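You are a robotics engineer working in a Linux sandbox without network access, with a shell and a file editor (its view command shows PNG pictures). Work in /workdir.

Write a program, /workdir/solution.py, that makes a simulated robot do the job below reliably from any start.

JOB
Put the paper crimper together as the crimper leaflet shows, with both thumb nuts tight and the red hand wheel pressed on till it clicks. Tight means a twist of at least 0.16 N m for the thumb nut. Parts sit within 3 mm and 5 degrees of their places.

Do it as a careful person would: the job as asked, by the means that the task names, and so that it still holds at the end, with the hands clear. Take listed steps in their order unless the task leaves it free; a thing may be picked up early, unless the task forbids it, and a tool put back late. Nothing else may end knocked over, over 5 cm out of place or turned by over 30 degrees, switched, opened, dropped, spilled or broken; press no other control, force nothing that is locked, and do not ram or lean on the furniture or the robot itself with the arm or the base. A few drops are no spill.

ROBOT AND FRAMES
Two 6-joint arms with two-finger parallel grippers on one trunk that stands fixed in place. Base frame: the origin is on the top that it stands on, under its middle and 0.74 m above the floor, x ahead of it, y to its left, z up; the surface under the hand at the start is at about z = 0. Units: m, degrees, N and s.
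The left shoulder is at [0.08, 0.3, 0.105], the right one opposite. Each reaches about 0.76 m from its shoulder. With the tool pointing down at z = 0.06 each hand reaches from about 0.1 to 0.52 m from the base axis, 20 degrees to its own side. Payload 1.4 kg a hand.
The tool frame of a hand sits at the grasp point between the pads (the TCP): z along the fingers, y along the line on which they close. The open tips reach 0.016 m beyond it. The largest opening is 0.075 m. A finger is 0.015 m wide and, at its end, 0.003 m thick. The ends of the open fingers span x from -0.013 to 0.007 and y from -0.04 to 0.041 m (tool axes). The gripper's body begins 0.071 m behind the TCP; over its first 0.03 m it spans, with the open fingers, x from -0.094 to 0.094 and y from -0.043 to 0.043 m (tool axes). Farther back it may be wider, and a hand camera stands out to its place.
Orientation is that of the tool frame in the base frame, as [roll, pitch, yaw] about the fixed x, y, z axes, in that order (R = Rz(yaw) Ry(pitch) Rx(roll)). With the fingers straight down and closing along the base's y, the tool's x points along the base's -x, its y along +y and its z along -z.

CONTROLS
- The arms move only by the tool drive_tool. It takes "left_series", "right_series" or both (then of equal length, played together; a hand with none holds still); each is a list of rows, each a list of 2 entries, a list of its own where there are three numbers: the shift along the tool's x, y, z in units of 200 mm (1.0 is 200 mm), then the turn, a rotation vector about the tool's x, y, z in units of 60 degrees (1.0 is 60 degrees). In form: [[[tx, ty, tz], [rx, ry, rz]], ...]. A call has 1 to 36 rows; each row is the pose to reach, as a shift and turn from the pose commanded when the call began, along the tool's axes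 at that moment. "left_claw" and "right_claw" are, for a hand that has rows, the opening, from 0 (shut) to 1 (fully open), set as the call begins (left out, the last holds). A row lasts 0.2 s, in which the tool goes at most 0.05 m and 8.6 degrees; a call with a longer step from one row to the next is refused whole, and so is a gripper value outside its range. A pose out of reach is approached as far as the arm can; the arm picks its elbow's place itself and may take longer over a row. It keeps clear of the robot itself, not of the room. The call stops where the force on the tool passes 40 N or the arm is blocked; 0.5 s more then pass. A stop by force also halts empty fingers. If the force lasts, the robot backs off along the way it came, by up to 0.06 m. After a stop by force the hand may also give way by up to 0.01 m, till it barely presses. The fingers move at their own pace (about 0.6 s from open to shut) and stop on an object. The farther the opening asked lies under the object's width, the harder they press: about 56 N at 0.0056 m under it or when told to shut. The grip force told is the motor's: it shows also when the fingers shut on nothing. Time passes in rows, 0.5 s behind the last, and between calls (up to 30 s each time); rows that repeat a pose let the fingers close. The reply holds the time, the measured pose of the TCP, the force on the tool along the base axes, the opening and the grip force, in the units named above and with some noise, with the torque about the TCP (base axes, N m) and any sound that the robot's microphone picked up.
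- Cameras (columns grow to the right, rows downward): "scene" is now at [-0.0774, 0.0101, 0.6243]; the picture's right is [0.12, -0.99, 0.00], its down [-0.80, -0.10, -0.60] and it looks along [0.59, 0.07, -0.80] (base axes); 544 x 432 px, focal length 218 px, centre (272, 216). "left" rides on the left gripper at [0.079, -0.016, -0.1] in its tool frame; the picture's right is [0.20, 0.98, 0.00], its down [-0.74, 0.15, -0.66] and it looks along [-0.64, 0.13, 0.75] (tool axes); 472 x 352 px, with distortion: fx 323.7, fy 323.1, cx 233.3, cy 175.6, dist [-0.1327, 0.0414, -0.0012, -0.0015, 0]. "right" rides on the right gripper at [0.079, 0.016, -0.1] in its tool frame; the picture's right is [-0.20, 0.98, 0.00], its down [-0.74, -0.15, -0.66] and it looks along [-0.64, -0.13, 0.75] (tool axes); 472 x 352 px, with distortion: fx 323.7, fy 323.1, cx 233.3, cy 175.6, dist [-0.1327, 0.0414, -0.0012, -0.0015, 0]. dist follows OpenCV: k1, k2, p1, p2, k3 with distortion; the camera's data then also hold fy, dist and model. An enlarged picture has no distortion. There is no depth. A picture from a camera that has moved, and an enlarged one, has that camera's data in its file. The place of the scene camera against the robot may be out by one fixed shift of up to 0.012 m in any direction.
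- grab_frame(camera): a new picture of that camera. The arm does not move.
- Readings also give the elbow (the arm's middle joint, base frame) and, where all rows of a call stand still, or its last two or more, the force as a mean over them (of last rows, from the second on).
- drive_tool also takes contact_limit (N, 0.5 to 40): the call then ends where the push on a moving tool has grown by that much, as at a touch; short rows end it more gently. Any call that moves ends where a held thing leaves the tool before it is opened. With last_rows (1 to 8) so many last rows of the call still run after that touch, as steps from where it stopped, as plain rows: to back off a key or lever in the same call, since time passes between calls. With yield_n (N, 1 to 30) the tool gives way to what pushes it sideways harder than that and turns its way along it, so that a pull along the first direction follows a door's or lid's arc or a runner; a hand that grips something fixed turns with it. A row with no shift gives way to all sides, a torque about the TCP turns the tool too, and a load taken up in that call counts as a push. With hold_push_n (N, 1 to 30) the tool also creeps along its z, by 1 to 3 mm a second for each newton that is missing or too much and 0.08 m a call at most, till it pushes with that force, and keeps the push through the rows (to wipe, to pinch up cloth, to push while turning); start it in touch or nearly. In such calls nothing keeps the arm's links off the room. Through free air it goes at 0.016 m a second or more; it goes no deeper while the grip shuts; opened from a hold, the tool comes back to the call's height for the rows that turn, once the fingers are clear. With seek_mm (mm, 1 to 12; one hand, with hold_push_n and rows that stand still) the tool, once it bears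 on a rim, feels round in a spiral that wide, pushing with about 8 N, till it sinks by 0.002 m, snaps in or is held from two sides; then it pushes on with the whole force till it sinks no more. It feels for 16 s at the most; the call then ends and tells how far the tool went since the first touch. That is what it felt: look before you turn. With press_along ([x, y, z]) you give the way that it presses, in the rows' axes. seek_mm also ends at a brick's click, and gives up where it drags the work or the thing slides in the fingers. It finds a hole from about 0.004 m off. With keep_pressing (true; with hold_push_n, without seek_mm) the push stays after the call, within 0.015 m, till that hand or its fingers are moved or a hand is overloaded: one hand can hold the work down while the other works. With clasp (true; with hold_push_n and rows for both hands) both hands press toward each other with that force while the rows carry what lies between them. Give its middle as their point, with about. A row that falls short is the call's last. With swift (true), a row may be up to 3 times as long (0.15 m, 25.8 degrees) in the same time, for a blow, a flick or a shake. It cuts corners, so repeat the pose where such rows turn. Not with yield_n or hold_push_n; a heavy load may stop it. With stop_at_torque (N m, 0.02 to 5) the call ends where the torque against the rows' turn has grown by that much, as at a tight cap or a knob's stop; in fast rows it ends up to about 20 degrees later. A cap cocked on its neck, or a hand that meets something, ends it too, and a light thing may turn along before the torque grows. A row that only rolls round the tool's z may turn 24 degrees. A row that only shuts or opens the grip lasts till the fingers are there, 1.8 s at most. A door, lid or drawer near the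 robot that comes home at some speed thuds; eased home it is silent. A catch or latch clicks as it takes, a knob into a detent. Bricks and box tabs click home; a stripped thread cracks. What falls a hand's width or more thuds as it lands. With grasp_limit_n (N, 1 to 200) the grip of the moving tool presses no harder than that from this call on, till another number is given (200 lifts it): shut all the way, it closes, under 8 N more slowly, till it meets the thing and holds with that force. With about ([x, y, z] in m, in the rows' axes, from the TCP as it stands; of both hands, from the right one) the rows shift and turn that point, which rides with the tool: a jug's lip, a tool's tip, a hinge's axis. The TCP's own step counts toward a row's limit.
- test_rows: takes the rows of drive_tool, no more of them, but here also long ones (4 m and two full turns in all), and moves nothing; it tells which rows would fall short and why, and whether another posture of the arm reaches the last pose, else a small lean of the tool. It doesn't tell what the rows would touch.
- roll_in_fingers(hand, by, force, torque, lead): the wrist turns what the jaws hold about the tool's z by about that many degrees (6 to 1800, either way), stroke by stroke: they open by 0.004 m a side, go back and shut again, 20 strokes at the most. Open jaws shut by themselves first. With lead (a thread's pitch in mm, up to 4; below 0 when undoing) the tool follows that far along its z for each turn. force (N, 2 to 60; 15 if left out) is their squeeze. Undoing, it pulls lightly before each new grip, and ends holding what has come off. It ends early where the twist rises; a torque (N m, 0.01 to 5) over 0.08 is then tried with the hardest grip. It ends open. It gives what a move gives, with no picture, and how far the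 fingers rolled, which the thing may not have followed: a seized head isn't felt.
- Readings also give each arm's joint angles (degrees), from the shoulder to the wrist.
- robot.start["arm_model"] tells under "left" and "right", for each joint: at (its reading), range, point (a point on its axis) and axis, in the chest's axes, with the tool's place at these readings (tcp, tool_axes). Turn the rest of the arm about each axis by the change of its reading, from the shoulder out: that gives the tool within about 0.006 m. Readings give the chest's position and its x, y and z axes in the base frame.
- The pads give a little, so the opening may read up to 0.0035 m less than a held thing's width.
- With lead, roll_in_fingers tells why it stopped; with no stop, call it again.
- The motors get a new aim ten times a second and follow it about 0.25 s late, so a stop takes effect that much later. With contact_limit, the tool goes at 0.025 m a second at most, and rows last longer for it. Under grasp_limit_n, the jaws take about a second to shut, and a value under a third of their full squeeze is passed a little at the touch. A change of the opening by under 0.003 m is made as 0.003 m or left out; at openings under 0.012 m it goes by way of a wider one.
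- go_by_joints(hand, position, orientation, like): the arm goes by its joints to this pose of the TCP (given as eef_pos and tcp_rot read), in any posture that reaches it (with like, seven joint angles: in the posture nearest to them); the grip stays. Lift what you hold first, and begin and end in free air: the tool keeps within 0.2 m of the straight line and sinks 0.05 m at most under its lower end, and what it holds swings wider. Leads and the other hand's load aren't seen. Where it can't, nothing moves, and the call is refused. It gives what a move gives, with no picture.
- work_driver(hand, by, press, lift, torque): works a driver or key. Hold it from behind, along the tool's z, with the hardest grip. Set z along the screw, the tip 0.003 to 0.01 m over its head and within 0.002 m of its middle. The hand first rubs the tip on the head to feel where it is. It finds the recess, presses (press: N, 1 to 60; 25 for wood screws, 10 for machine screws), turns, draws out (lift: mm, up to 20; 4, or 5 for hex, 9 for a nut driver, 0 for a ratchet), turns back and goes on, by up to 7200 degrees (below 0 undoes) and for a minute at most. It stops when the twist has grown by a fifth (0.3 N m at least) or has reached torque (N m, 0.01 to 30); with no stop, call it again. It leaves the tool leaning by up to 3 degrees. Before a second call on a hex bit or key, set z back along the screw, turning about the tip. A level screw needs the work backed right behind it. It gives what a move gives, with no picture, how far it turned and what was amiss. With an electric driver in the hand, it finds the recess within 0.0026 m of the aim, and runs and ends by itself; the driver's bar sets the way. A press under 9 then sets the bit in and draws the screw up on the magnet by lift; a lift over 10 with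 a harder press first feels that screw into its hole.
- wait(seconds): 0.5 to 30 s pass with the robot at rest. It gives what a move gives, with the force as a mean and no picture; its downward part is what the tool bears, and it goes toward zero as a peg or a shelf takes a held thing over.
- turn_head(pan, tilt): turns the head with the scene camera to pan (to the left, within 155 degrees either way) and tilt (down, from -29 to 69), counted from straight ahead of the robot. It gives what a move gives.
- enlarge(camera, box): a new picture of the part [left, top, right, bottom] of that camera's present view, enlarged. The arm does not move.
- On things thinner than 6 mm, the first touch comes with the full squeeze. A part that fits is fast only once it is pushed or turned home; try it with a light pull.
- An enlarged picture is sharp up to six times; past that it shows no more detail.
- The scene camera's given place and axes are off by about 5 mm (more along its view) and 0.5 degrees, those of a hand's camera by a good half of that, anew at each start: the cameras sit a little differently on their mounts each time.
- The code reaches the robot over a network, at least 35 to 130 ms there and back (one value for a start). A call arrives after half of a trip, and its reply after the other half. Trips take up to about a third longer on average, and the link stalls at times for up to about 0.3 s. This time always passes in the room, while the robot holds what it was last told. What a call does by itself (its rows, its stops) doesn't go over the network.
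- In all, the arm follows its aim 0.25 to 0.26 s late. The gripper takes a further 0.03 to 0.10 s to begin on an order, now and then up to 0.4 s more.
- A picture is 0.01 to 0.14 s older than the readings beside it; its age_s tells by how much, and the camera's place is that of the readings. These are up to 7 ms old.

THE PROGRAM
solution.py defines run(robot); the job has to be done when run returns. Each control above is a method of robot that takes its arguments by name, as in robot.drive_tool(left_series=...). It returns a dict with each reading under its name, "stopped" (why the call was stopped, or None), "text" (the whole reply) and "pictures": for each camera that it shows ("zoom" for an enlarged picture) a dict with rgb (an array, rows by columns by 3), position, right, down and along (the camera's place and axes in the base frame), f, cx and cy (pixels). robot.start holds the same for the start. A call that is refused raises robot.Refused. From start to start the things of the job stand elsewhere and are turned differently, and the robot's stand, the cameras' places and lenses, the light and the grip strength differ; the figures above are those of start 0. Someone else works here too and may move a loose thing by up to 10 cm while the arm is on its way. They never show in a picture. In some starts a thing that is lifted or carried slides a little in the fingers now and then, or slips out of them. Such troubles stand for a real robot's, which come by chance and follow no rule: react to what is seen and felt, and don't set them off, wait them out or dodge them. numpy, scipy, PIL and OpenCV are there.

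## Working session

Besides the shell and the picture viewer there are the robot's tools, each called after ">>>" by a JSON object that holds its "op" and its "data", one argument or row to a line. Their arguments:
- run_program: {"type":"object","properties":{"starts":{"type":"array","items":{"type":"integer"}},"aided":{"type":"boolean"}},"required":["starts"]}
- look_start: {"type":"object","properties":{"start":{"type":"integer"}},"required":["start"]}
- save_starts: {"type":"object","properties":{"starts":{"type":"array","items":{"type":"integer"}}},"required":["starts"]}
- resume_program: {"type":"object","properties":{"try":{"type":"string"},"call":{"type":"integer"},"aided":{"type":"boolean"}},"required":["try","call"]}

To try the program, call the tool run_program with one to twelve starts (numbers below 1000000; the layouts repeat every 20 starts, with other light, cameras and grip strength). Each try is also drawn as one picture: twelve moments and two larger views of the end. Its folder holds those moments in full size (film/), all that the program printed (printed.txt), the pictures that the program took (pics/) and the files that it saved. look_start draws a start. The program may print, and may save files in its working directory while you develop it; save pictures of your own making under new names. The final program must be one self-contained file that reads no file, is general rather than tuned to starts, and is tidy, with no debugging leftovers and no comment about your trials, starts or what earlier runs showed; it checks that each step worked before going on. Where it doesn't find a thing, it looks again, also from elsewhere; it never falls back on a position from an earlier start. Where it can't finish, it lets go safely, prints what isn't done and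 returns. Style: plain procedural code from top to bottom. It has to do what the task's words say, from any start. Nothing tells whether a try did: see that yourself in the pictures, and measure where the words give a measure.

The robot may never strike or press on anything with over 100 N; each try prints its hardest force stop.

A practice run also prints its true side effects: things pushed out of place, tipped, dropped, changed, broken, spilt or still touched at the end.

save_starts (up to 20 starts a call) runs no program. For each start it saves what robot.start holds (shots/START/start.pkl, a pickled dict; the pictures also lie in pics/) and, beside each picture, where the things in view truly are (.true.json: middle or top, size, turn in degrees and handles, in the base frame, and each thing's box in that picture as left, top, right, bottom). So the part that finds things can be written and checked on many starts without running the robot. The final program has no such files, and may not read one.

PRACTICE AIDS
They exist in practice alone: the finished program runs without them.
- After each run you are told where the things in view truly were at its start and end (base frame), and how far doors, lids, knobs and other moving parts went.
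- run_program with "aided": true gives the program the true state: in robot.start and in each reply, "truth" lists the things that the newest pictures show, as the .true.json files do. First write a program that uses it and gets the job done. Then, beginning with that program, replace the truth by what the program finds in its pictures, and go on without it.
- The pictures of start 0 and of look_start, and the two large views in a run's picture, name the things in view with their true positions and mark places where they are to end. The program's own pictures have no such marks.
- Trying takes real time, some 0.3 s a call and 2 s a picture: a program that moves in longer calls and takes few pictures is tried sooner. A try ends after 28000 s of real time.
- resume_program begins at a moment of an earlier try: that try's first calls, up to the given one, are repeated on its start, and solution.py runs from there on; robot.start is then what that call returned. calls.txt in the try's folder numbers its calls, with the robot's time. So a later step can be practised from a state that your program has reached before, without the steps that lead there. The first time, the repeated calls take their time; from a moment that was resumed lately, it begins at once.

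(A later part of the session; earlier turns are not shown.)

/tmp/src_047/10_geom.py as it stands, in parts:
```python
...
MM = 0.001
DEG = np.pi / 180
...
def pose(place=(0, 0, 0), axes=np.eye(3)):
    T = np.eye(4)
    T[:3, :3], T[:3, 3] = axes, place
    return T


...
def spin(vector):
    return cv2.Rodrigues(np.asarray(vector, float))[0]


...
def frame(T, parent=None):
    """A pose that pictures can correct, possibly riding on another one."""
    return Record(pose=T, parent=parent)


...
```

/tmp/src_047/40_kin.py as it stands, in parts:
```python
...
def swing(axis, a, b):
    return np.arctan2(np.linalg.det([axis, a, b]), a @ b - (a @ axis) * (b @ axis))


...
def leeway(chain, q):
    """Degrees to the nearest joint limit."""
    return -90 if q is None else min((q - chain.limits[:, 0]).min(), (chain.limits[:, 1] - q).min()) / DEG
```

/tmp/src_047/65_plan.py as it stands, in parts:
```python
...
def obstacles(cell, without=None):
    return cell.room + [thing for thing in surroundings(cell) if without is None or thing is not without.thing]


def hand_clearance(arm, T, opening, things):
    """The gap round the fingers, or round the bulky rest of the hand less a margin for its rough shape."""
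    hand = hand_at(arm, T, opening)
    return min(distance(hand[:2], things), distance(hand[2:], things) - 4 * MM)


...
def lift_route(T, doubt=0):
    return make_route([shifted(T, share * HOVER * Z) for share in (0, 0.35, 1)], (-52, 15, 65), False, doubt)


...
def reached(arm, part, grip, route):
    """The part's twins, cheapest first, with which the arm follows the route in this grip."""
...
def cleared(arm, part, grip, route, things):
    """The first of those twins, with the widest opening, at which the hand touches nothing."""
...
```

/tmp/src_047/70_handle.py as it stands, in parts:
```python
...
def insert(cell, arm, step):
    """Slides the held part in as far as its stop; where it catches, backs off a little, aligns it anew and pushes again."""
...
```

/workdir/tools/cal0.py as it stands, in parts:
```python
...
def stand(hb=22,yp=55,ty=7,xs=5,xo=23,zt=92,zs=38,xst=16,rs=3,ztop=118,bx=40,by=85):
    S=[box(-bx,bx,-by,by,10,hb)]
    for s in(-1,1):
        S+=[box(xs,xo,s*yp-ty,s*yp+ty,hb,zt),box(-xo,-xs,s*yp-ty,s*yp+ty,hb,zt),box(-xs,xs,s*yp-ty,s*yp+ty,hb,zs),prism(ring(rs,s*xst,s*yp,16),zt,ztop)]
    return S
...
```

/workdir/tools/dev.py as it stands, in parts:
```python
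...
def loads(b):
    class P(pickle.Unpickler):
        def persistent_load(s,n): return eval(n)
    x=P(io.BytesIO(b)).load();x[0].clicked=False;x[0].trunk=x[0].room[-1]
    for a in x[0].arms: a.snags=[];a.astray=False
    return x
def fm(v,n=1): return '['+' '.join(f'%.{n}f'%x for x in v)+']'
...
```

```bash
cd /workdir && export OMP_NUM_THREADS=1 OPENBLAS_NUM_THREADS=1 && cat > /tmp/t45.py <<'E'
import sys;sys.path.insert(0,'/workdir/tools')
from dev import *
hp=lambda T:'%.0f/%.0f'%(np.arctan2(-T[0,1],T[1,1])/DEG,np.arctan2(-T[2,0],-T[2,2])/DEG)
cell,_,_,extra=loads(open('/workdir/runs/048_start45/s3_2.pkl','rb').read())
steps=extra[0];step=steps[3]
part=[p for p in cell.parts if p.name=='pressure block' and not p.placed][0]
r=np.array([89,9,-144])*DEG
part.frame.pose=pose(np.array([216,-243,23])*MM,spin(r));part.known=True
part.frame.pose=cell.stand.pose@pose(np.array([-94,-150,23])*MM,spin(r))
print(part.frame.pose)
things=obstacles(cell,part)
start=lift_route(part.frame.pose)
for arm in cell.arms:
    n=0
    for g in part.grips:
        w=reached(arm,part,g,start)
        if w:
            c=cleared(arm,part,g,start,things)
            T=part.frame.pose@w[0][1]@g.pose
            print(arm.name,g.width,g.cost,hp(T),'%.1f'%w[0][0],c and '%.1f'%c.cost, fm([hand_clearance(arm,T,g.width+.007,[t])*1e3 for t in things if hand_clearance(arm,T,g.width+.007,[t])<.002]))
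E
python3 /tmp/t45.py | head -70; python3 - <<'E'
from PIL import Image
ims=[Image.open('/workdir/runs/048_start45/pics/%d_zoom.png'%k) for k in (367,368)]
M=Image.new('RGB',(sum(i.width for i in ims),max(i.height for i in ims)));x=0
for i in ims: M.paste(i,(x,0));x+=i.width
M.save('/workdir/view/a.png')
E
```

```text
[[-0.44  0.21 -0.87  0.22]
 [-0.1  -0.98 -0.18 -0.24]
 [-0.89  0.01  0.45  0.02]
 [ 0.    0.    0.    1.  ]]
right 0.014 0.0 12/-37 5.9 None [-0.0 -1.9 -1.4 -1.7]
right 0.014 1.0 12/-37 6.3 None [-0.3 0.2 -1.4 -1.2]
right 0.014 0.0 12/-32 4.2 None [0.9 -1.3]
right 0.014 1.0 12/-32 4.5 None [0.4]
right 0.014 0.0 12/-27 2.9 3.9 []
right 0.014 1.0 12/-27 3.1 3.1 []
right 0.014 0.0 12/-22 2.0 2.0 []
right 0.014 1.0 12/-22 2.1 2.1 []
right 0.014 0.0 12/-17 1.6 1.6 []
right 0.014 1.0 12/-17 1.6 1.6 []
right 0.014 0.0 12/-12 1.3 1.3 [1.8]
right 0.014 1.0 12/-12 1.3 1.3 []
right 0.014 0.0 12/-7 1.1 None [-8.3]
right 0.014 1.0 12/-7 1.1 None [-7.2]
right 0.014 0.0 12/-2 0.9 None [-17.6]
right 0.014 1.0 12/-2 0.9 None [-16.4]
right 0.014 0.0 12/3 0.8 None [-26.3]
right 0.014 1.0 12/3 0.8 None [-25.3]
right 0.014 0.0 12/8 0.7 None [-34.2]
right 0.014 1.0 12/8 0.7 None [-33.2]
right 0.014 0.0 12/13 0.7 None [-40.7]
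right 0.014 1.0 12/13 0.7 None [-40.2]
right 0.014 0.0 12/18 0.7 None [-44.1]
right 0.014 1.0 12/18 0.7 None [-43.6]
right 0.014 0.0 12/23 0.7 None [-46.9]
right 0.014 1.0 12/23 0.7 None [-46.5]
right 0.014 0.0 12/28 0.8 None [-49.3]
right 0.014 1.0 12/28 0.8 None [-48.9]
right 0.014 0.0 12/33 1.0 None [-51.5]
right 0.014 1.0 12/33 1.0 None [-51.1]
right 0.014 0.0 12/38 1.1 None [-53.7]
right 0.014 1.0 12/38 1.1 None [-53.5]
right 0.014 0.0 12/43 1.6 None [-54.5]
right 0.014 1.0 12/43 1.6 None [-54.5]
right 0.014 0.0 12/48 3.4 None [-51.6]
right 0.014 1.0 12/48 3.4 None [-52.7]
right 0.014 0.0 -168/-38 6.0 None [-64.2]
right 0.014 1.0 -168/-38 5.9 None [-63.6]
```

View /workdir/view/a.png

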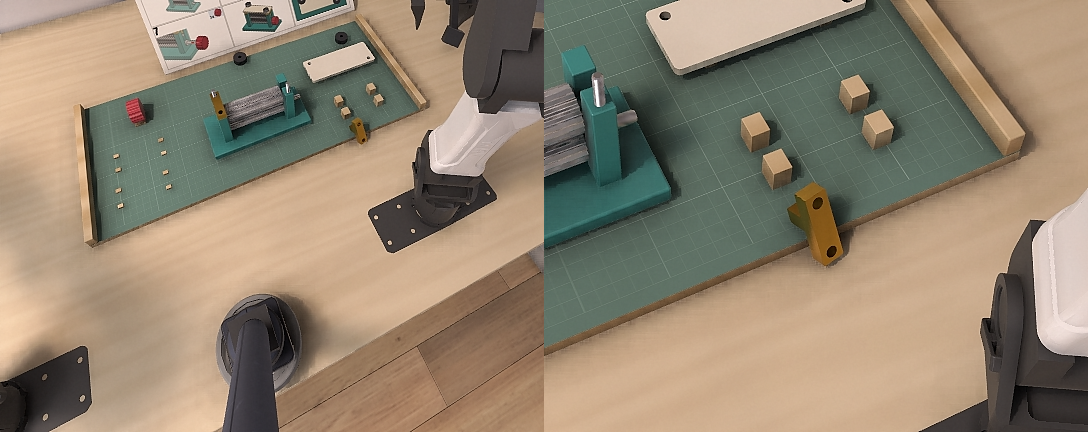

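```bash
cd /workdir && sed -n '/kept s7 /,$p' runs/048_start49/log.txt | cut -c1-190 | grep -v '^   n' | head -90; echo; sed -n '/kept s7 /,$p' runs/048_start46/log.txt | cut -c1-190 | head -30
```

```text
== kept s7 at call 882
> choose c882 hand wheel direct right c4.8 w39 90/45>89/45 op 16 16 from [95 187 31 0 -0 1] cpu1
 L71 c890 hand  ok sup 1.00/139 1.00/148 0.92/38 0.95/93 dT [-2.3 -0.7 -2.6 -0.3 0.3 0.2] dP [1.9 1.0 -2.5 -0.0 12.8 0.4] at [97.0 188.4 28.4 -0.1 12.8 0.9]
   s [4.2 4.5 -16.0] short [-0.9 -3.2 -10.3 -0.9 1.3 -0.3] F [-0 -1 0]  w 55.3
 L72 c896 hand  ok sup 1.00/139 1.00/147 0.94/45 0.98/83 dT [0.3 -1.6 -1.5 -0.2 0.2 -0.1] dP [-0.0 0.5 0.0 0.3 0.7 0.5] at [97.0 188.8 28.4 0.3 13.4 1.4]
   s [-1.1 -1.1 -22.8] short [-1.7 -2.2 2.2 -0.3 0.5 -0.0] F [10 8 2]  w 55.3
 L73 c902 hand  ok sup 1.00/111 1.00/121 0.62/13 0.99/54 dT [-0.1 -0.6 -1.2 -0.1 0.1 -0.0] dP [0.1 0.1 0.3 -0.6 -0.0 0.1] at [97.2 188.9 28.7 -0.3 13.4 1.5]
> take c910 True cpu3
   s [0.0 0.0 40.0] short [0.8 -0.2 -4.7 -0.5 0.4 -0.0] F [-6 -6 -2]  w 37.7
 L74 c919 hand  ok sup 1.00/124 0.99/124 0.85/66 0.71/303 dT [0.0 0.1 1.0 0.0 -0.1 -0.1] dP [0.2 -0.9 0.7 0.9 -1.9 0.2] at [-1.6 -107.8 45.8 0.8 -1.0 -0.0]
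   s [1.9 11.4 -0.1] short [-1.1 1.1 0.5 -0.0 0.2 -0.2] F [1 -1 -1]  w 37.7
 L75 c936 hand  ok sup 1.00/123 0.99/124 0.68/68 0.60/288 dT [-0.4 0.4 0.4 -0.1 0.0 -0.1] dP [0.0 0.0 -0.0 -0.1 0.0 -0.2] at [-1.1 -96.0 46.4 0.2 1.1 -1.0]
 L76 c951 hand  ok sup 0.99/123 0.99/124 0.77/67 0.65/287 dT [0.1 -0.2 -0.1 -0.1 0.0 -0.1] dP [-0.0 -0.0 0.0 0.1 -0.0 0.0] at [-0.2 -96.5 45.8 -0.2 0.4 -0.7]
   s [0.8 10.0 -0.6] short [0.8 6.8 -0.3 1.1 -0.4 1.2] F [-0 -5 1]  w 37.7
   s [0.8 9.0 -0.3] short [0.9 8.8 -0.4 1.2 -0.6 1.3] F [0 -5 2]  w 37.7
 L77 c960 hand  ok sup 1.00/123 0.99/124 0.81/67 0.57/288 dT [0.5 -1.0 0.1 -0.3 0.1 -0.4] dP [0.0 0.0 -0.0 -0.1 -0.0 -0.1] at [-0.1 -87.5 45.8 -1.6 0.6 -1.8]
   s [-0.1 -4.0 0.0] short [0.7 -1.2 -2.3 0.1 0.2 -0.1] F [-1 0 1]  w 37.7
 L78 c965 hand  ok sup 1.00/123 0.99/124 0.80/66 0.61/283 dT [-0.3 0.5 0.6 0.2 0.0 0.1] dP [-0.0 0.0 -0.0 -0.2 0.1 0.1] at [-1.1 -89.9 48.7 -1.6 0.5 -1.6]
 L79 c980 hand  ok sup 1.00/123 0.99/123 0.78/65 0.60/297 dT [-0.3 -0.6 -0.6 -0.1 0.1 -0.1] dP [-0.0 -0.1 0.0 0.2 0.0 0.1] at [-0.5 -94.8 46.0 -2.9 -0.5 -0.6]
 L80 c995 hand  ok sup 1.00/124 0.99/123 0.79/65 0.59/295 dT [-0.2 0.2 0.1 0.0 0.0 0.0] dP [-0.0 -0.0 0.0 0.0 -0.0 0.0] at [-0.3 -94.4 46.7 -2.8 -0.8 -0.3]
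 L81 c1006 hand  ok sup 1.00/123 1.00/124 0.72/67 0.53/301 dT [0.2 -0.3 -0.0 -0.1 -0.0 -0.1] dP [0.0 0.1 -0.0 0.0 -0.0 -0.1] at [0.1 -91.5 45.8 -0.7 0.1 0.5]
   s [0.7 9.8 0.2] short [1.4 8.7 -0.0 1.1 -0.9 1.2] F [-0 -6 2]  w 37.7
 L82 c1013 hand  ok sup 1.00/123 0.99/124 0.81/67 0.52/294 dT [0.5 -1.2 0.2 -0.2 0.0 -0.3] dP [0.0 0.0 -0.0 0.0 -0.0 -0.1] at [-0.6 -87.6 45.7 -1.4 0.9 -1.6]
   s [-0.1 -4.0 0.0] short [0.0 -2.5 -1.7 -0.3 0.3 -0.3] F [1 -0 0]  w 37.7
 L83 c1018 hand  ok sup 1.00/123 0.99/124 0.75/67 0.58/291 dT [0.2 0.0 0.3 0.1 -0.0 -0.0] dP [-0.0 0.0 -0.0 -0.2 0.1 0.2] at [-0.5 -89.0 47.7 -1.1 0.6 -1.2]
 L84 c1033 hand  ok sup 1.00/124 0.99/124 0.80/64 0.56/297 dT [-0.4 -0.3 -0.6 -0.1 0.1 -0.1] dP [0.0 -0.1 0.0 0.3 -0.0 0.0] at [-0.3 -93.0 45.5 -1.8 -1.1 0.9]
 L85 c1048 hand  ok sup 1.00/123 0.99/123 0.80/65 0.58/293 dT [-0.3 0.1 -0.0 -0.0 0.1 -0.0] dP [-0.0 0.0 -0.0 -0.2 0.0 -0.0] at [-0.7 -92.3 46.2 -1.8 0.2 -0.9]
 L86 c1063 hand  ok sup 1.00/123 0.99/123 0.81/66 0.56/298 dT [-0.1 0.1 0.2 0.0 0.0 -0.0] dP [0.0 0.0 0.0 0.1 0.0 0.0] at [-0.2 -92.1 46.3 -1.7 -0.2 -0.4]
 L87 c1078 hand  ok sup 1.00/123 0.99/123 0.87/63 0.55/296 dT [-0.1 0.1 -0.2 -0.0 0.0 0.0] dP [-0.0 -0.0 -0.0 -0.1 0.0 0.0] at [0.1 -91.9 45.9 -2.1 -1.2 0.4]
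 L88 c1093 hand  ok sup 1.00/123 0.99/123 0.87/63 0.55/300 dT [-0.2 0.2 0.3 0.0 0.1 -0.0] dP [0.0 0.0 -0.0 -0.0 -0.0 -0.1] at [-0.0 -91.6 46.4 -2.1 -1.1 0.4]
 L89 c1108 hand  ok sup 1.00/123 0.99/124 0.89/64 0.59/294 dT [0.3 -0.6 -0.4 -0.1 0.0 -0.2] dP [-0.0 -0.0 -0.0 0.0 -0.0 0.0] at [0.9 -94.1 45.2 -3.0 -0.6 -1.2]
 L90 c1123 hand  ok sup 1.00/123 0.99/124 0.84/65 0.56/292 dT [-0.1 0.0 0.1 0.0 0.0 -0.0] dP [0.0 0.0 0.0 0.1 -0.0 -0.0] at [-0.0 -91.7 46.7 -2.0 -0.8 -0.1]
   s [1.7 9.6 -0.3] short [3.0 8.1 0.6 1.8 -0.8 1.1] F [-2 -6 0]  w 37.7
 L91 c1142 hand  ok sup 1.00/123 0.99/123 0.77/67 0.54/296 dT [1.6 -2.0 0.6 -0.0 0.0 -0.5] dP [-0.0 -0.0 -0.0 -0.2 0.0 0.0] at [-1.1 -88.3 45.4 -2.0 0.8 -1.6]
   s [-0.1 -4.0 0.0] short [-1.1 -1.9 -2.8 -0.4 0.3 -0.0] F [1 0 -0]  w 37.7
 L92 c1147 hand  ok sup 1.00/123 0.99/124 0.79/67 0.61/279 dT [-0.6 0.6 0.1 0.1 0.0 0.1] dP [0.0 0.0 -0.0 0.1 0.0 0.0] at [-0.7 -89.7 48.4 -1.5 0.5 -1.4]
 L93 c1162 hand  ok sup 1.00/123 0.99/123 0.88/63 0.54/297 dT [-0.2 -0.1 -0.2 -0.0 0.1 -0.0] dP [-0.0 -0.0 0.0 0.1 -0.0 0.0] at [0.0 -93.7 46.1 -2.6 -1.0 0.2]
 L94 c1177 hand  ok sup 1.00/123 0.99/124 0.86/65 0.59/294 dT [-0.4 -0.0 -0.3 -0.0 0.1 -0.0] dP [-0.0 -0.0 0.0 0.1 0.0 -0.0] at [-0.1 -93.6 46.5 -2.5 -0.6 -0.3]
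 L95 c1192 hand  ok sup 1.00/123 0.99/124 0.85/65 0.58/293 dT [0.2 -0.0 0.0 -0.0 -0.0 -0.0] dP [0.0 0.1 -0.0 -0.1 -0.0 -0.0] at [0.3 -93.5 46.9 -2.5 -0.8 -0.2]
 L96 c1207 hand  ok sup 1.00/124 1.00/123 0.82/62 0.58/298 dT [0.2 -0.3 -0.1 -0.1 0.0 -0.1] dP [-0.0 -0.1 0.0 0.1 -0.0 0.1] at [0.2 -92.4 46.2 -2.9 -1.7 0.6]
 L97 c1222 hand  ok sup 1.00/123 0.99/123 0.83/62 0.57/299 dT [0.0 -0.0 0.2 -0.0 0.0 -0.1] dP [0.0 0.0 -0.0 -0.2 -0.0 -0.0] at [-0.0 -92.3 46.7 -3.2 -1.3 0.3]
 L98 c1231 hand  ok sup 1.00/123 0.99/123 0.77/68 0.60/288 dT [0.7 -0.5 0.2 -0.0 -0.1 -0.1] dP [0.0 0.1 -0.0 -0.2 0.0 0.0] at [0.9 -93.0 45.9 -0.3 1.0 0.2]
 L99 c1246 hand  ok sup 1.00/123 0.99/124 0.83/68 0.56/291 dT [-0.1 -0.3 -0.5 -0.1 0.1 -0.0] dP [0.0 -0.0 0.0 0.3 -0.0 -0.0] at [0.3 -93.3 45.6 -0.3 1.0 0.3]
   s [1.4 9.9 0.8] short [1.1 2.5 -0.5 0.7 -0.1 0.3] F [-1 -2 -1]  w 37.7
   s [1.1 3.7 -0.5] short [0.4 1.2 0.0 0.2 -0.2 0.1] F [-0 -0 -1]  w 37.7
 L100 c1255 hand  ok sup 1.00/123 1.00/123 0.57/56 0.51/290 dT [-0.1 -0.3 0.5 -0.0 0.1 -0.1] dP [0.0 0.1 -0.1 -0.4 -0.0 -0.1] at [-0.4 -79.0 46.1 -0.6 0.2 -0.3]
> insert c1255 True cpu25
> locate_hand c1260 True cpu0
   s [1.9 -25.2 4.3] short [2.1 -1.9 2.7 -0.5 -0.6 0.1] F [1 2 -1]  w 24.0
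> brace c1262 True cpu1
   ! 1274 drive_tool None ['heard: snap']
   s [0.3 25.0 -0.0] short [0.1 -0.0 0.4 -0.4 0.4 0.1] F [0 0 0]  w 24.0
> press c1286 True cpu1
   s [-0.4 -28.0 0.0] short [-1.9 -1.2 -3.5 -0.3 0.9 -0.2] F [-1 0 0]  w 54.8
 L101 c1292 hand  ok sup 0.98/128 1.00/128 0.98/85 0.59/477 dT [0.3 -1.0 -0.4 0.1 -0.1 -0.1] dP [0.1 1.4 -1.0 -0.2 -0.3 -0.6] at [0.2 -75.6 44.6 -0.2 -0.3 -0.6]
> check_seat c1292 True cpu1
> free_hand c1292 None cpu0
>>> hand wheel True c1292 real 565
> review thumb 0.99/110 hand  0.98/85 True stand [-0.1 -0.2 0.1 -0.0 0.1 -0.9]

== kept s7 at call 796
> choose c796 hand wheel direct right c4.8 w39 89/45>89/45 op 16 16 from [94 185 33 0 -0 0] cpu2
 L66 c804 hand  ok sup 1.00/141 1.00/149 0.90/40 0.94/102 dT [-0.9 -1.1 -2.2 -0.3 0.2 0.0] dP [3.5 2.1 -4.3 0.5 13.4 0.5] at [98.3 187.4 28.5 0.5 13.4 0.5]
   s [10.2 9.2 -24.1] short [4.6 -1.0 -17.5 -0.5 6.5 -0.2] F [0 0 0]  w 55.1
 L67 c810 hand  ok sup 1.00/139 1.00/147 0.65/43 0.98/86 dT [0.6 -1.6 -0.5 -0.1 0.1 -0.1] dP [0.3 0.9 0.0 -0.2 0.1 0.3] at [99.0 188.2 28.5 0.4 13.5 0.7]
   s [4.4 1.5 -31.1] short [3.5 0.1 -36.3 -1.5 6.0 0.3] F [2 2 2]  w 55.1
 L68 c816 hand  ok sup 1.00/137 0.96/146 0.59/35 0.96/85 dT [-2.8 -2.2 -7.7 -0.9 0.9 0.0] dP [0.7 0.5 0.2 1.1 -0.9 0.4] at [99.9 188.5 28.5 1.5 12.6 0.9]
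   ! 819 drive_tool stopped in row 4 (right hand): the force on the tool passed its limit at 40 N (the readings are from after the stop); the commanded pose is now the measured one []
   ! restate 820
   n [17.9 -11.0 21.0 -3.2 -0.5 2.7] got [14.6 -3.6 10.7 -0.3 -1.1 0.8] dq [-0.5 -4.0 13.7 -9.1 -1.1 0.9]
> take c821 True cpu4
   s [0.0 0.0 40.0] short [-3.7 -2.3 8.9 -0.5 0.5 0.1] F [3 3 0]  w 37.7
 L69 c829 hand  ok sup 0.99/127 1.00/128 0.85/81 0.64/367 dT [0.1 0.4 0.1 0.0 0.0 -0.1] dP [0.2 -2.5 1.0 -1.9 -7.1 -0.9] at [4.4 -107.5 43.9 -2.2 -5.7 -0.4]
   s [-2.4 10.5 1.2] short [0.4 1.3 3.9 0.8 -0.8 -0.3] F [-2 0 -2]  w 37.4
   n [0.6 3.0 4.2 0.8 -0.7 -0.3] got [0.4 0.8 4.1 1.9 0.5 -0.2] dq [-0.9 -0.0 0.0 0.0 -2.1 -0.5]
   n [0.2 2.2 0.0 -1.1 -1.3 -0.1] got [0.4 -0.2 0.0 0.0 -0.0 -0.1] dq [-0.1 -0.0 0.0 -0.1 0.0 0.1]
   n [-0.2 2.4 0.0 -1.2 -1.2 -0.0] got [0.1 -0.1 0.1 0.0 0.1 -0.0] dq [-0.0 0.0 -0.1 0.1 -0.0 -0.0]
   n [-0.3 2.5 -0.1 -1.2 -1.3 -0.0] got [0.5 -0.2 0.0 -0.0 0.0 -0.0] dq [-0.1 0.1 -0.1 0.1 -0.0 -0.1]
   n [-0.7 2.7 -0.1 -1.2 -1.3 0.0] got [0.1 0.0 0.2 0.0 -0.1 0.0] dq [0.1 -0.0 0.0 -0.0 0.0 -0.0]
   n [-0.8 2.7 -0.3 -1.2 -1.3 0.0] got [0.1 -0.0 0.0 0.0 -0.3 0.2] dq [0.2 -0.1 0.1 -0.0 0.0 -0.3]
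 L70 c846 hand  ok sup 0.98/127 1.00/128 0.79/87 0.58/311 dT [-0.0 1.0 0.1 0.1 -0.1 0.1] dP [-0.0 -0.3 0.1 0.5 0.0 0.1] at [1.5 -96.9 45.9 1.7 0.9 0.7]
   n [-1.3 1.9 -0.6 -1.7 -0.9 -0.7] got [-1.3 1.3 0.2 -0.1 0.5 -0.2] dq [0.3 -0.0 -0.0 -0.1 -0.0 0.9]
   n [-0.0 0.6 -0.8 -1.7 -1.4 -0.4] got [-0.6 0.0 0.1 -0.1 0.7 -0.7] dq [-0.1 0.0 -0.0 -0.0 0.0 1.0]
   n [0.6 0.6 -0.9 -1.6 -2.1 0.2] got [0.2 0.1 -0.2 0.0 -0.0 -0.0] dq [-0.0 0.1 -0.0 -0.1 0.1 0.0]
   n [0.4 0.5 -0.7 -1.6 -2.1 0.2] got [0.3 -1.2 -0.7 -0.5 0.0 -0.2] dq [-0.0 0.0 -0.1 0.2 0.5 0.1]
   n [0.0 1.7 -0.0 -1.1 -2.2 0.4] got [0.2 -0.0 0.1 -0.0 -0.1 -0.0] dq [0.0 -0.0 -0.0 -0.0 0.0 -0.0]
   n [-0.2 1.7 -0.2 -1.1 -2.1 0.4] got [-0.0 -0.0 0.0 -0.0 0.1 -0.0] dq [-0.0 0.0 -0.0 0.1 -0.0 0.0]
 L71 c861 hand  ok sup 0.98/127 1.00/128 0.81/85 0.57/313 dT [-0.2 0.0 -0.4 -0.1 0.1 -0.1] dP [0.0 0.0 0.0 0.1 0.0 -0.0] at [0.0 -96.7 45.2 1.1 2.3 -0.5]
   n [0.0 7.0 0.0 0.0 0.0 0.0] got [-0.5 5.4 0.1 0.2 -0.7 0.8] dq [1.2 0.0 0.0 -1.0 0.1 0.3]
   s [0.2 10.3 0.5] short [1.4 6.1 -0.1 0.9 -0.9 0.7] F [2 -4 1]  w 37.4
```

```bash
cd /workdir && export OMP_NUM_THREADS=1 OPENBLAS_NUM_THREADS=1 && cat > /tmp/t46.py <<'E'
import sys;sys.path.insert(0,'/workdir/tools')
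from dev import *
for d,ks in (('048_start46',(66,67,68,69,70,71)),('048_start49',(71,72,73,75,80,86,87,95,98,99))):
  for k in ks:
    st,pics=pickle.load(open(f'/workdir/runs/{d}/L{k:03d}.pkl','rb'));cell,arm,part,points,a=loads(st)
    print(d,k,'q',fm(arm.q/DEG),'err',fm(arm.errors[:6]/DEG),fm(arm.errors[6:12]*U),'leeway %.1f'%leeway(arm.chain,arm.q),'lead',fm(arm.lead.ravel()/DEG))
print(arm.chain.limits/DEG)
E
python3 /tmp/t46.py; sed -n '/ L84 /,/ L88 /p' runs/048_start49/log.txt | cut -c1-190
```

```text
048_start46 66 q [47.6 53.6 44.5 49.8 60.8 -34.2] err [-0.1 1.2 -0.2 -3.8 0.2 2.5] [-15.0 6.6 0.9 -0.1 -1.3 -0.3] leeway 38.2 lead [-0.4 -0.6 -1.9 -0.7 -1.2 -0.7 0.3 1.6 0.2 1.1 0.6 0.8]
048_start46 67 q [45.9 63.9 27.5 58.2 54.7 -32.5] err [-0.1 1.2 -0.2 -3.8 0.1 2.5] [-15.1 6.3 0.8 -0.1 -1.3 -0.3] leeway 25.5 lead [-0.5 -0.4 -1.9 -0.6 -1.3 -0.7 0.3 2.0 0.1 1.5 0.5 0.8]
048_start46 68 q [45.6 64.8 25.0 59.2 53.6 -32.1] err [-0.1 1.3 -0.3 -3.8 0.1 2.5] [-15.3 6.1 0.4 -0.1 -1.3 -0.3] leeway 23.0 lead [-0.5 -0.3 -1.9 -0.4 -1.3 -0.7 0.2 2.1 -0.1 1.8 0.5 0.8]
048_start46 69 q [20.1 0.9 124.5 39.5 47.2 -63.7] err [-0.1 1.4 -0.4 -3.7 0.0 2.5] [-15.5 5.5 0.2 -0.2 -1.4 -0.4] leeway 45.2 lead [-0.5 -0.4 -1.8 -0.6 -1.3 -0.8 0.2 1.8 0.3 1.7 0.5 0.4]
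048_start46 70 q [19.3 6.0 120.2 44.0 41.3 -63.8] err [-0.1 1.4 -0.5 -3.7 0.0 2.5] [-15.6 5.7 0.0 -0.2 -1.4 -0.4] leeway 39.3 lead [-0.4 -0.6 -1.4 -0.8 -1.5 -1.0 0.3 1.4 0.4 1.4 0.4 0.9]
048_start46 71 q [19.5 6.0 120.0 44.1 41.9 -61.7] err [-0.1 1.3 -0.5 -3.6 0.1 2.5] [-15.7 5.9 -0.1 -0.2 -1.4 -0.4] leeway 39.9 lead [-0.4 -0.6 -1.4 -0.8 -1.3 -1.0 0.4 1.4 0.4 1.4 1.0 0.9]
048_start49 71 q [47.8 47.9 56.4 37.5 58.7 -25.0] err [0.3 1.3 -0.1 1.7 2.7 -5.3] [16.4 6.1 -2.2 0.2 -1.5 0.6] leeway 50.5 lead [-0.5 -1.4 -1.4 -0.6 -1.0 -0.8 0.7 1.1 0.4 1.0 1.0 0.6]
048_start49 72 q [45.2 59.3 37.5 49.5 49.4 -22.4] err [0.3 1.4 -0.0 1.6 2.7 -5.3] [16.5 5.6 -2.9 0.2 -1.5 0.6] leeway 35.5 lead [-0.4 -1.2 -1.1 -0.7 -1.1 -0.8 0.7 1.5 0.5 0.8 1.0 0.7]
048_start49 73 q [45.0 60.7 40.8 45.8 48.4 -22.3] err [0.3 1.4 -0.0 1.6 2.7 -5.3] [16.5 5.5 -3.9 0.2 -1.5 0.6] leeway 38.8 lead [-0.5 -1.3 -1.1 -0.3 -1.2 -0.8 0.7 1.3 0.5 1.0 0.9 0.7]
048_start49 75 q [22.8 -3.5 129.8 31.1 46.0 -49.7] err [0.3 1.4 0.0 1.5 2.6 -5.3] [16.2 5.3 -3.2 0.1 -1.5 0.6] leeway 44.0 lead [-0.5 -1.4 -1.2 -0.5 -1.4 -0.9 0.6 1.0 0.5 0.9 0.9 0.6]
048_start49 80 q [25.0 -3.7 128.8 31.9 49.6 -49.6] err [0.3 1.4 -0.0 1.5 2.7 -5.3] [15.9 5.5 -2.0 0.1 -1.5 0.6] leeway 46.2 lead [-0.5 -1.4 -1.2 -0.6 -1.6 -0.8 0.7 1.0 0.5 0.8 1.0 0.7]
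048_start49 86 q [24.7 -3.3 129.0 31.1 48.5 -49.2] err [0.3 1.3 -0.0 1.5 2.7 -5.3] [15.8 5.5 -1.7 0.1 -1.5 0.6] leeway 46.0 lead [-0.5 -1.4 -1.2 -0.5 -1.5 -1.1 0.7 1.1 0.5 0.7 1.2 0.6]
048_start49 87 q [25.1 -3.5 129.1 31.0 49.1 -50.2] err [0.3 1.3 -0.0 1.5 2.7 -5.3] [15.7 5.5 -1.7 0.1 -1.5 0.6] leeway 45.9 lead [-0.5 -1.4 -1.2 -0.4 -1.6 -0.9 0.6 1.1 0.5 0.7 1.0 0.7]
048_start49 95 q [24.9 -3.5 128.7 31.8 49.3 -49.8] err [0.3 1.3 -0.0 1.5 2.7 -5.3] [15.7 5.6 -1.5 0.1 -1.5 0.6] leeway 46.3 lead [-0.6 -1.4 -1.2 -0.4 -1.4 -1.2 0.5 1.1 0.5 0.7 0.9 0.7]
048_start49 98 q [22.9 -2.1 128.5 31.9 45.6 -51.0] err [0.3 1.3 -0.0 1.5 2.7 -5.3] [15.7 5.6 -1.5 0.1 -1.4 0.6] leeway 43.6 lead [-0.5 -1.4 -1.2 -0.4 -1.3 -0.9 0.5 1.1 0.5 0.7 1.1 0.9]
048_start49 99 q [23.4 -2.2 128.5 32.1 46.1 -50.9] err [0.3 1.3 -0.0 1.5 2.7 -5.3] [15.6 5.6 -1.6 0.1 -1.4 0.6] leeway 44.1 lead [-0.5 -1.4 -1.2 -0.4 -1.3 -0.9 0.5 1.1 0.5 0.7 1.1 0.7]
[[-148.  173.]
 [ -88.  118.]
 [   2.  175.]
 [ -88.   88.]
 [   2.  178.]
 [-118.  118.]]
 L84 c1033 hand  ok sup 1.00/124 0.99/124 0.80/64 0.56/297 dT [-0.4 -0.3 -0.6 -0.1 0.1 -0.1] dP [0.0 -0.1 0.0 0.3 -0.0 0.0] at [-0.3 -93.0 45.5 -1.8 -1.1 0.9]
   n [0.5 1.3 0.4 1.8 1.1 -0.9] got [1.5 1.1 0.9 0.2 0.5 -1.1] dq [-0.1 0.0 -0.1 -0.6 0.1 1.5]
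   n [-1.0 0.2 -0.5 1.5 0.6 0.1] got [-1.9 -1.3 -0.8 -0.3 0.3 0.3] dq [-0.1 0.1 -0.1 0.8 -0.1 -0.6]
   n [0.9 1.5 0.4 1.9 0.3 -0.2] got [1.4 0.9 0.7 0.2 -0.1 -0.4] dq [0.1 -0.1 0.1 -0.5 0.0 0.7]
   n [-0.5 0.6 -0.3 1.6 0.4 0.2] got [-0.0 0.0 0.1 0.1 0.0 -0.2] dq [-0.0 -0.1 0.1 -0.2 0.1 0.2]
   n [-0.4 0.6 -0.4 1.6 0.4 0.4] got [-0.5 -0.0 0.0 -0.1 0.5 -0.4] dq [-0.0 0.1 -0.1 0.2 -0.1 0.5]
   n [0.0 0.6 -0.4 1.6 -0.1 0.8] got [-0.3 -0.1 -0.0 0.0 -0.0 -0.0] dq [-0.0 -0.1 0.1 -0.1 0.1 0.0]
 L85 c1048 hand  ok sup 1.00/123 0.99/123 0.80/65 0.58/293 dT [-0.3 0.1 -0.0 -0.0 0.1 -0.0] dP [-0.0 0.0 -0.0 -0.2 0.0 -0.0] at [-0.7 -92.3 46.2 -1.8 0.2 -0.9]
   n [0.6 0.7 -0.2 1.8 -0.2 0.9] got [0.6 0.1 -0.2 0.0 -0.4 0.4] dq [0.1 0.0 0.0 -0.1 0.1 -0.7]
   n [-0.0 0.5 -0.0 1.8 0.3 0.5] got [0.0 -0.0 0.1 0.0 -0.0 -0.0] dq [0.0 -0.0 -0.0 0.0 0.0 -0.0]
   n [-0.0 0.5 -0.1 1.8 0.3 0.5] got [0.1 -0.0 -0.1 -0.0 -0.0 0.1] dq [0.0 0.1 -0.1 0.1 -0.0 -0.1]
   n [-0.1 0.5 -0.1 1.8 0.3 0.4] got [0.0 0.0 -0.0 0.0 -0.0 0.0] dq [-0.0 -0.0 0.0 -0.1 0.0 0.1]
   n [-0.1 0.5 -0.1 1.8 0.3 0.4] got [-0.1 -0.0 0.1 -0.0 0.0 -0.0] dq [-0.0 0.0 -0.0 0.0 -0.0 0.0]
   n [-0.0 0.5 -0.1 1.8 0.3 0.4] got [0.0 0.0 0.0 0.0 0.0 0.0] dq [0.0 0.0 0.0 0.0 0.0 0.0]
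 L86 c1063 hand  ok sup 1.00/123 0.99/123 0.81/66 0.56/298 dT [-0.1 0.1 0.2 0.0 0.0 -0.0] dP [0.0 0.0 0.0 0.1 0.0 0.0] at [-0.2 -92.1 46.3 -1.7 -0.2 -0.4]
   n [0.1 0.4 -0.4 1.7 0.2 0.4] got [0.4 0.0 0.0 0.0 -0.3 0.3] dq [-0.0 -0.0 0.0 -0.0 -0.0 -0.5]
   n [-0.3 0.4 -0.4 1.7 0.6 0.1] got [0.1 0.1 0.2 0.0 -0.0 0.0] dq [-0.1 -0.0 -0.0 0.0 0.0 0.0]
   n [-0.4 0.3 -0.6 1.7 0.6 0.1] got [0.2 -0.1 -0.1 -0.0 -0.3 0.5] dq [-0.0 0.1 -0.1 0.2 0.0 -0.7]
   n [-0.6 0.5 -0.5 1.7 0.9 -0.3] got [0.1 -0.9 -0.3 -0.3 0.6 -1.1] dq [0.2 -0.1 0.1 -0.1 0.5 1.5]
   n [-0.7 1.4 -0.2 2.1 0.4 0.7] got [-0.9 1.0 -0.2 -0.0 -0.5 0.8] dq [0.4 -0.0 0.1 -0.0 0.0 -0.9]
   n [0.2 0.4 -0.0 2.1 0.9 -0.1] got [0.4 0.1 0.1 0.0 -0.4 0.3] dq [-0.0 -0.1 0.0 -0.1 -0.0 -0.4]
 L87 c1078 hand  ok sup 1.00/123 0.99/123 0.87/63 0.55/296 dT [-0.1 0.1 -0.2 -0.0 0.0 0.0] dP [-0.0 -0.0 -0.0 -0.1 0.0 0.0] at [0.1 -91.9 45.9 -2.1 -1.2 0.4]
   n [-0.1 0.3 0.1 2.1 1.2 -0.4] got [-0.1 -0.0 -0.2 -0.0 0.0 0.0] dq [-0.0 0.0 -0.0 0.0 -0.0 0.0]
   n [0.0 0.3 0.2 2.2 1.2 -0.4] got [0.2 -0.0 0.2 -0.0 -0.2 0.3] dq [-0.0 -0.0 -0.0 0.1 -0.1 -0.4]
   n [-0.2 0.3 0.1 2.2 1.4 -0.7] got [-0.1 -0.0 -0.1 0.0 0.1 -0.1] dq [-0.1 -0.0 0.0 -0.0 -0.0 0.3]
   n [-0.0 0.3 0.1 2.1 1.3 -0.6] got [-0.0 0.0 0.1 0.0 0.1 -0.1] dq [-0.0 -0.0 0.0 -0.0 0.0 0.2]
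   n [-0.0 0.3 -0.0 2.1 1.3 -0.5] got [0.0 0.0 0.1 -0.0 0.0 0.0] dq [-0.0 0.0 -0.1 0.1 -0.0 -0.0]
   n [-0.1 0.2 -0.1 2.1 1.2 -0.5] got [0.0 0.0 0.1 -0.0 0.0 -0.0] dq [0.0 0.0 -0.0 0.0 -0.0 0.1]
 L88 c1093 hand  ok sup 1.00/123 0.99/123 0.87/63 0.55/300 dT [-0.2 0.2 0.3 0.0 0.1 -0.0] dP [0.0 0.0 -0.0 -0.0 -0.0 -0.1] at [-0.0 -91.6 46.4 -2.1 -1.1 0.4]
```

```bash
cd /workdir && export OMP_NUM_THREADS=1 OPENBLAS_NUM_THREADS=1 && cat > /tmp/t46.py <<'E'
import sys;sys.path.insert(0,'/workdir/tools')
from dev import *
st,pics=pickle.load(open(f'/workdir/runs/048_start46/L066.pkl','rb'));cell,arm,part,points,a=loads(st)
c=arm.chain
(a1, level, _, _, a5, a6), (p1, p2, p3, p4, _, _) = c.axes, c.points
up,fo=p3-p2,p4-p3
print(np.linalg.norm(up),np.linalg.norm(fo),(c.at[2]-swing(level,up,fo))/DEG)
s=c.at[2]-swing(level,up,fo)
for q in range(15,60,5):
    b=q*DEG-s;print(q,1e3*np.sqrt(up@up+fo@fo+2*np.linalg.norm(up)*np.linalg.norm(fo)*np.cos(b)))
# smallest elbow angles in all looks of recent batches
import glob
for d in sorted(glob.glob('/workdir/runs/04[028]*')):
    qs=[]
    for f in sorted(glob.glob(d+'/L*.pkl')):
        st,pics=pickle.load(open(f,'rb'));cell,arm,part,points,a=loads(st);qs.append((arm.q[2]/DEG,part.name))
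    print(d[-8:],'%.0f %s'%min(qs))
E
python3 /tmp/t46.py; grep -h "choose.*hand wheel" runs/04[028]*/log.txt | cut -c1-120
```

```text
0.2640370807292037 0.2522777437666668 13.770181710663365
15 516.285105664669
20 515.5523986184435
25 513.8388206113125
30 511.14763868578126
35 507.4839838869715
40 502.85484167321425
45 497.2690388726654
50 490.73722722215
55 483.27186353543743
_start21 56 hand wheel
_start22 69 thumb nut
_start24 55 hand wheel
_start27 60 pressure block
_start28 60 hand wheel
_start29 52 hand wheel
_start30 60 driving roller
_start53 61 pressure block
_start20 66 thumb nut
_start31 26 hand wheel
_start32 67 pressure block
_start36 44 hand wheel
_start37 46 hand wheel
_start38 34 hand wheel
_start39 64 hand wheel
_start43 57 thumb nut
_start40 66 thumb nut
_start44 45 hand wheel
_start45 57 idler roller
_start46 25 hand wheel
_start47 53 hand wheel
_start48 46 thumb nut
_start49 38 hand wheel
_start50 59 idler roller
> choose c859 hand wheel direct right c4.8 w39 90/50>89/50 op 16 16 from [96 186 31 0 -0 0] cpu2
> choose c903 hand wheel direct right c4.7 w39 91/50>90/50 op 16 16 from [97 186 30 -0 -0 0] cpu1
> choose c814 hand wheel direct right c5.0 w39 90/50>90/50 op 16 16 from [95 185 33 0 -0 0] cpu2
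> choose c856 hand wheel direct right c5.0 w39 90/50>90/50 op 16 16 from [95 185 33 0 -0 -0] cpu1
> choose c843 hand wheel direct right c4.8 w39 90/50>89/50 op 16 16 from [98 186 30 0 -0 0] cpu1
> choose c732 hand wheel direct right c4.9 w39 90/50>90/50 op 16 16 from [98 186 30 0 -0 0] cpu1
> choose c879 hand wheel direct right c4.3 w39 90/50>90/50 op 16 16 from [97 186 31 -0 -0 0] cpu0
> choose c897 hand wheel direct right c4.6 w39 90/50>90/50 op 16 16 from [97 186 31 0 -0 0] cpu2
> choose c846 hand wheel direct right c4.6 w39 90/50>90/50 op 16 16 from [95 185 33 -0 -0 0] cpu1
> choose c797 hand wheel direct right c5.2 w39 90/50>89/50 op 16 16 from [95 186 31 -0 -0 0] cpu1
> choose c759 hand wheel direct right c4.9 w39 90/50>90/50 op 16 16 from [97 186 31 0 -0 0] cpu1
> choose c890 hand wheel direct right c7.2 w39 91/46>90/45 op 16 16 from [97 183 28 1 -1 0] cpu2
> choose c1075 hand wheel direct right c4.9 w39 90/50>90/50 op 16 16 from [97 186 31 0 -0 0] cpu1
> choose c1223 hand wheel direct right c7.2 w39 91/46>90/45 op 16 16 from [98 185 29 1 1 1] cpu2
> choose c767 hand wheel direct right c5.2 w39 90/50>89/50 op 16 16 from [92 186 33 -0 -0 1] cpu1
> choose c916 hand wheel direct right c4.9 w39 90/50>90/50 op 16 16 from [94 185 33 0 -0 0] cpu1
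> choose c801 hand wheel direct right c4.5 w39 90/45>90/45 op 16 16 from [98 186 30 0 -0 0] cpu1
> choose c950 hand wheel direct right c4.8 w39 90/45>89/45 op 16 16 from [94 186 33 -0 -0 1] cpu1
> choose c796 hand wheel direct right c4.8 w39 89/45>89/45 op 16 16 from [94 185 33 0 -0 0] cpu2
> choose c882 hand wheel direct right c4.7 w39 90/45>89/45 op 16 16 from [95 187 31 0 -0 1] cpu1
> choose c881 hand wheel direct right c4.8 w39 89/45>89/45 op 16 16 from [96 186 30 -0 -0 0] cpu1
> choose c882 hand wheel direct right c4.8 w39 90/45>89/45 op 16 16 from [95 187 31 0 -0 1] cpu1
> choose c982 hand wheel direct right c4.2 w39 90/45>89/45 op 16 16 from [93 187 33 -0 0 1] cpu1
```

```bash
cd /workdir && for d in runs/0[2-4]*; do [ -f $d/log.txt ] && grep -H -A6 "left the tool" $d/log.txt | grep -E "left the tool|> search" | cut -c1-150; done | head -60; ls -d runs/0[2-4]* | wc -l
```

```text
runs/025_start0/log.txt:   ! 196 drive_tool stopped in row 10 (right hand): the held thing left the tool; the commanded pose is now the measured one [
runs/026_start0/log.txt:   ! 532 drive_tool stopped in row 35 (right hand): the held thing left the tool; the commanded pose is now the measured one [
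runs/026_start0/log.txt:   ! 640 drive_tool stopped in row 17 (right hand): the held thing left the tool; the commanded pose is now the measured one [
runs/026_start0/log.txt-> search c646 thumb nut True [53 -95 17 0 -0 -11] cpu1
runs/026_start12/log.txt:   ! 194 drive_tool stopped in row 10 (left hand): the held thing left the tool; the commanded pose is now the measured one [
runs/026_start12/log.txt-> search c200 hand wheel False [127 192 30 0 -0 23] cpu2
runs/026_start12/log.txt-> search c200 pressure block False [-121 -112 44 -63 -74 73] cpu0
runs/032_start12/log.txt:   ! 500 drive_tool stopped in row 6 (right hand): the held thing left the tool; the commanded pose is now the measured one [
runs/032_start12/log.txt-> search c506 bridge plate True [59 -185 23 -0 -0 0] cpu3
runs/032_start12/log.txt:   ! 823 drive_tool stopped in row 22 (right hand): the held thing left the tool; the commanded pose is now the measured one 
runs/042_start20/log.txt:   ! 814 drive_tool stopped in row 18 (right hand): the held thing left the tool; the commanded pose is now the measured one 
runs/042_start37/log.txt:   ! 233 drive_tool stopped in row 10 (left hand): the held thing left the tool; the commanded pose is now the measured one [
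runs/042_start37/log.txt:   ! 1045 drive_tool stopped in row 20 (right hand): the held thing left the tool; the commanded pose is now the measured one
runs/048_start45/log.txt:   ! 324 drive_tool stopped in row 6 (right hand): the held thing left the tool; the commanded pose is now the measured one [
60
```

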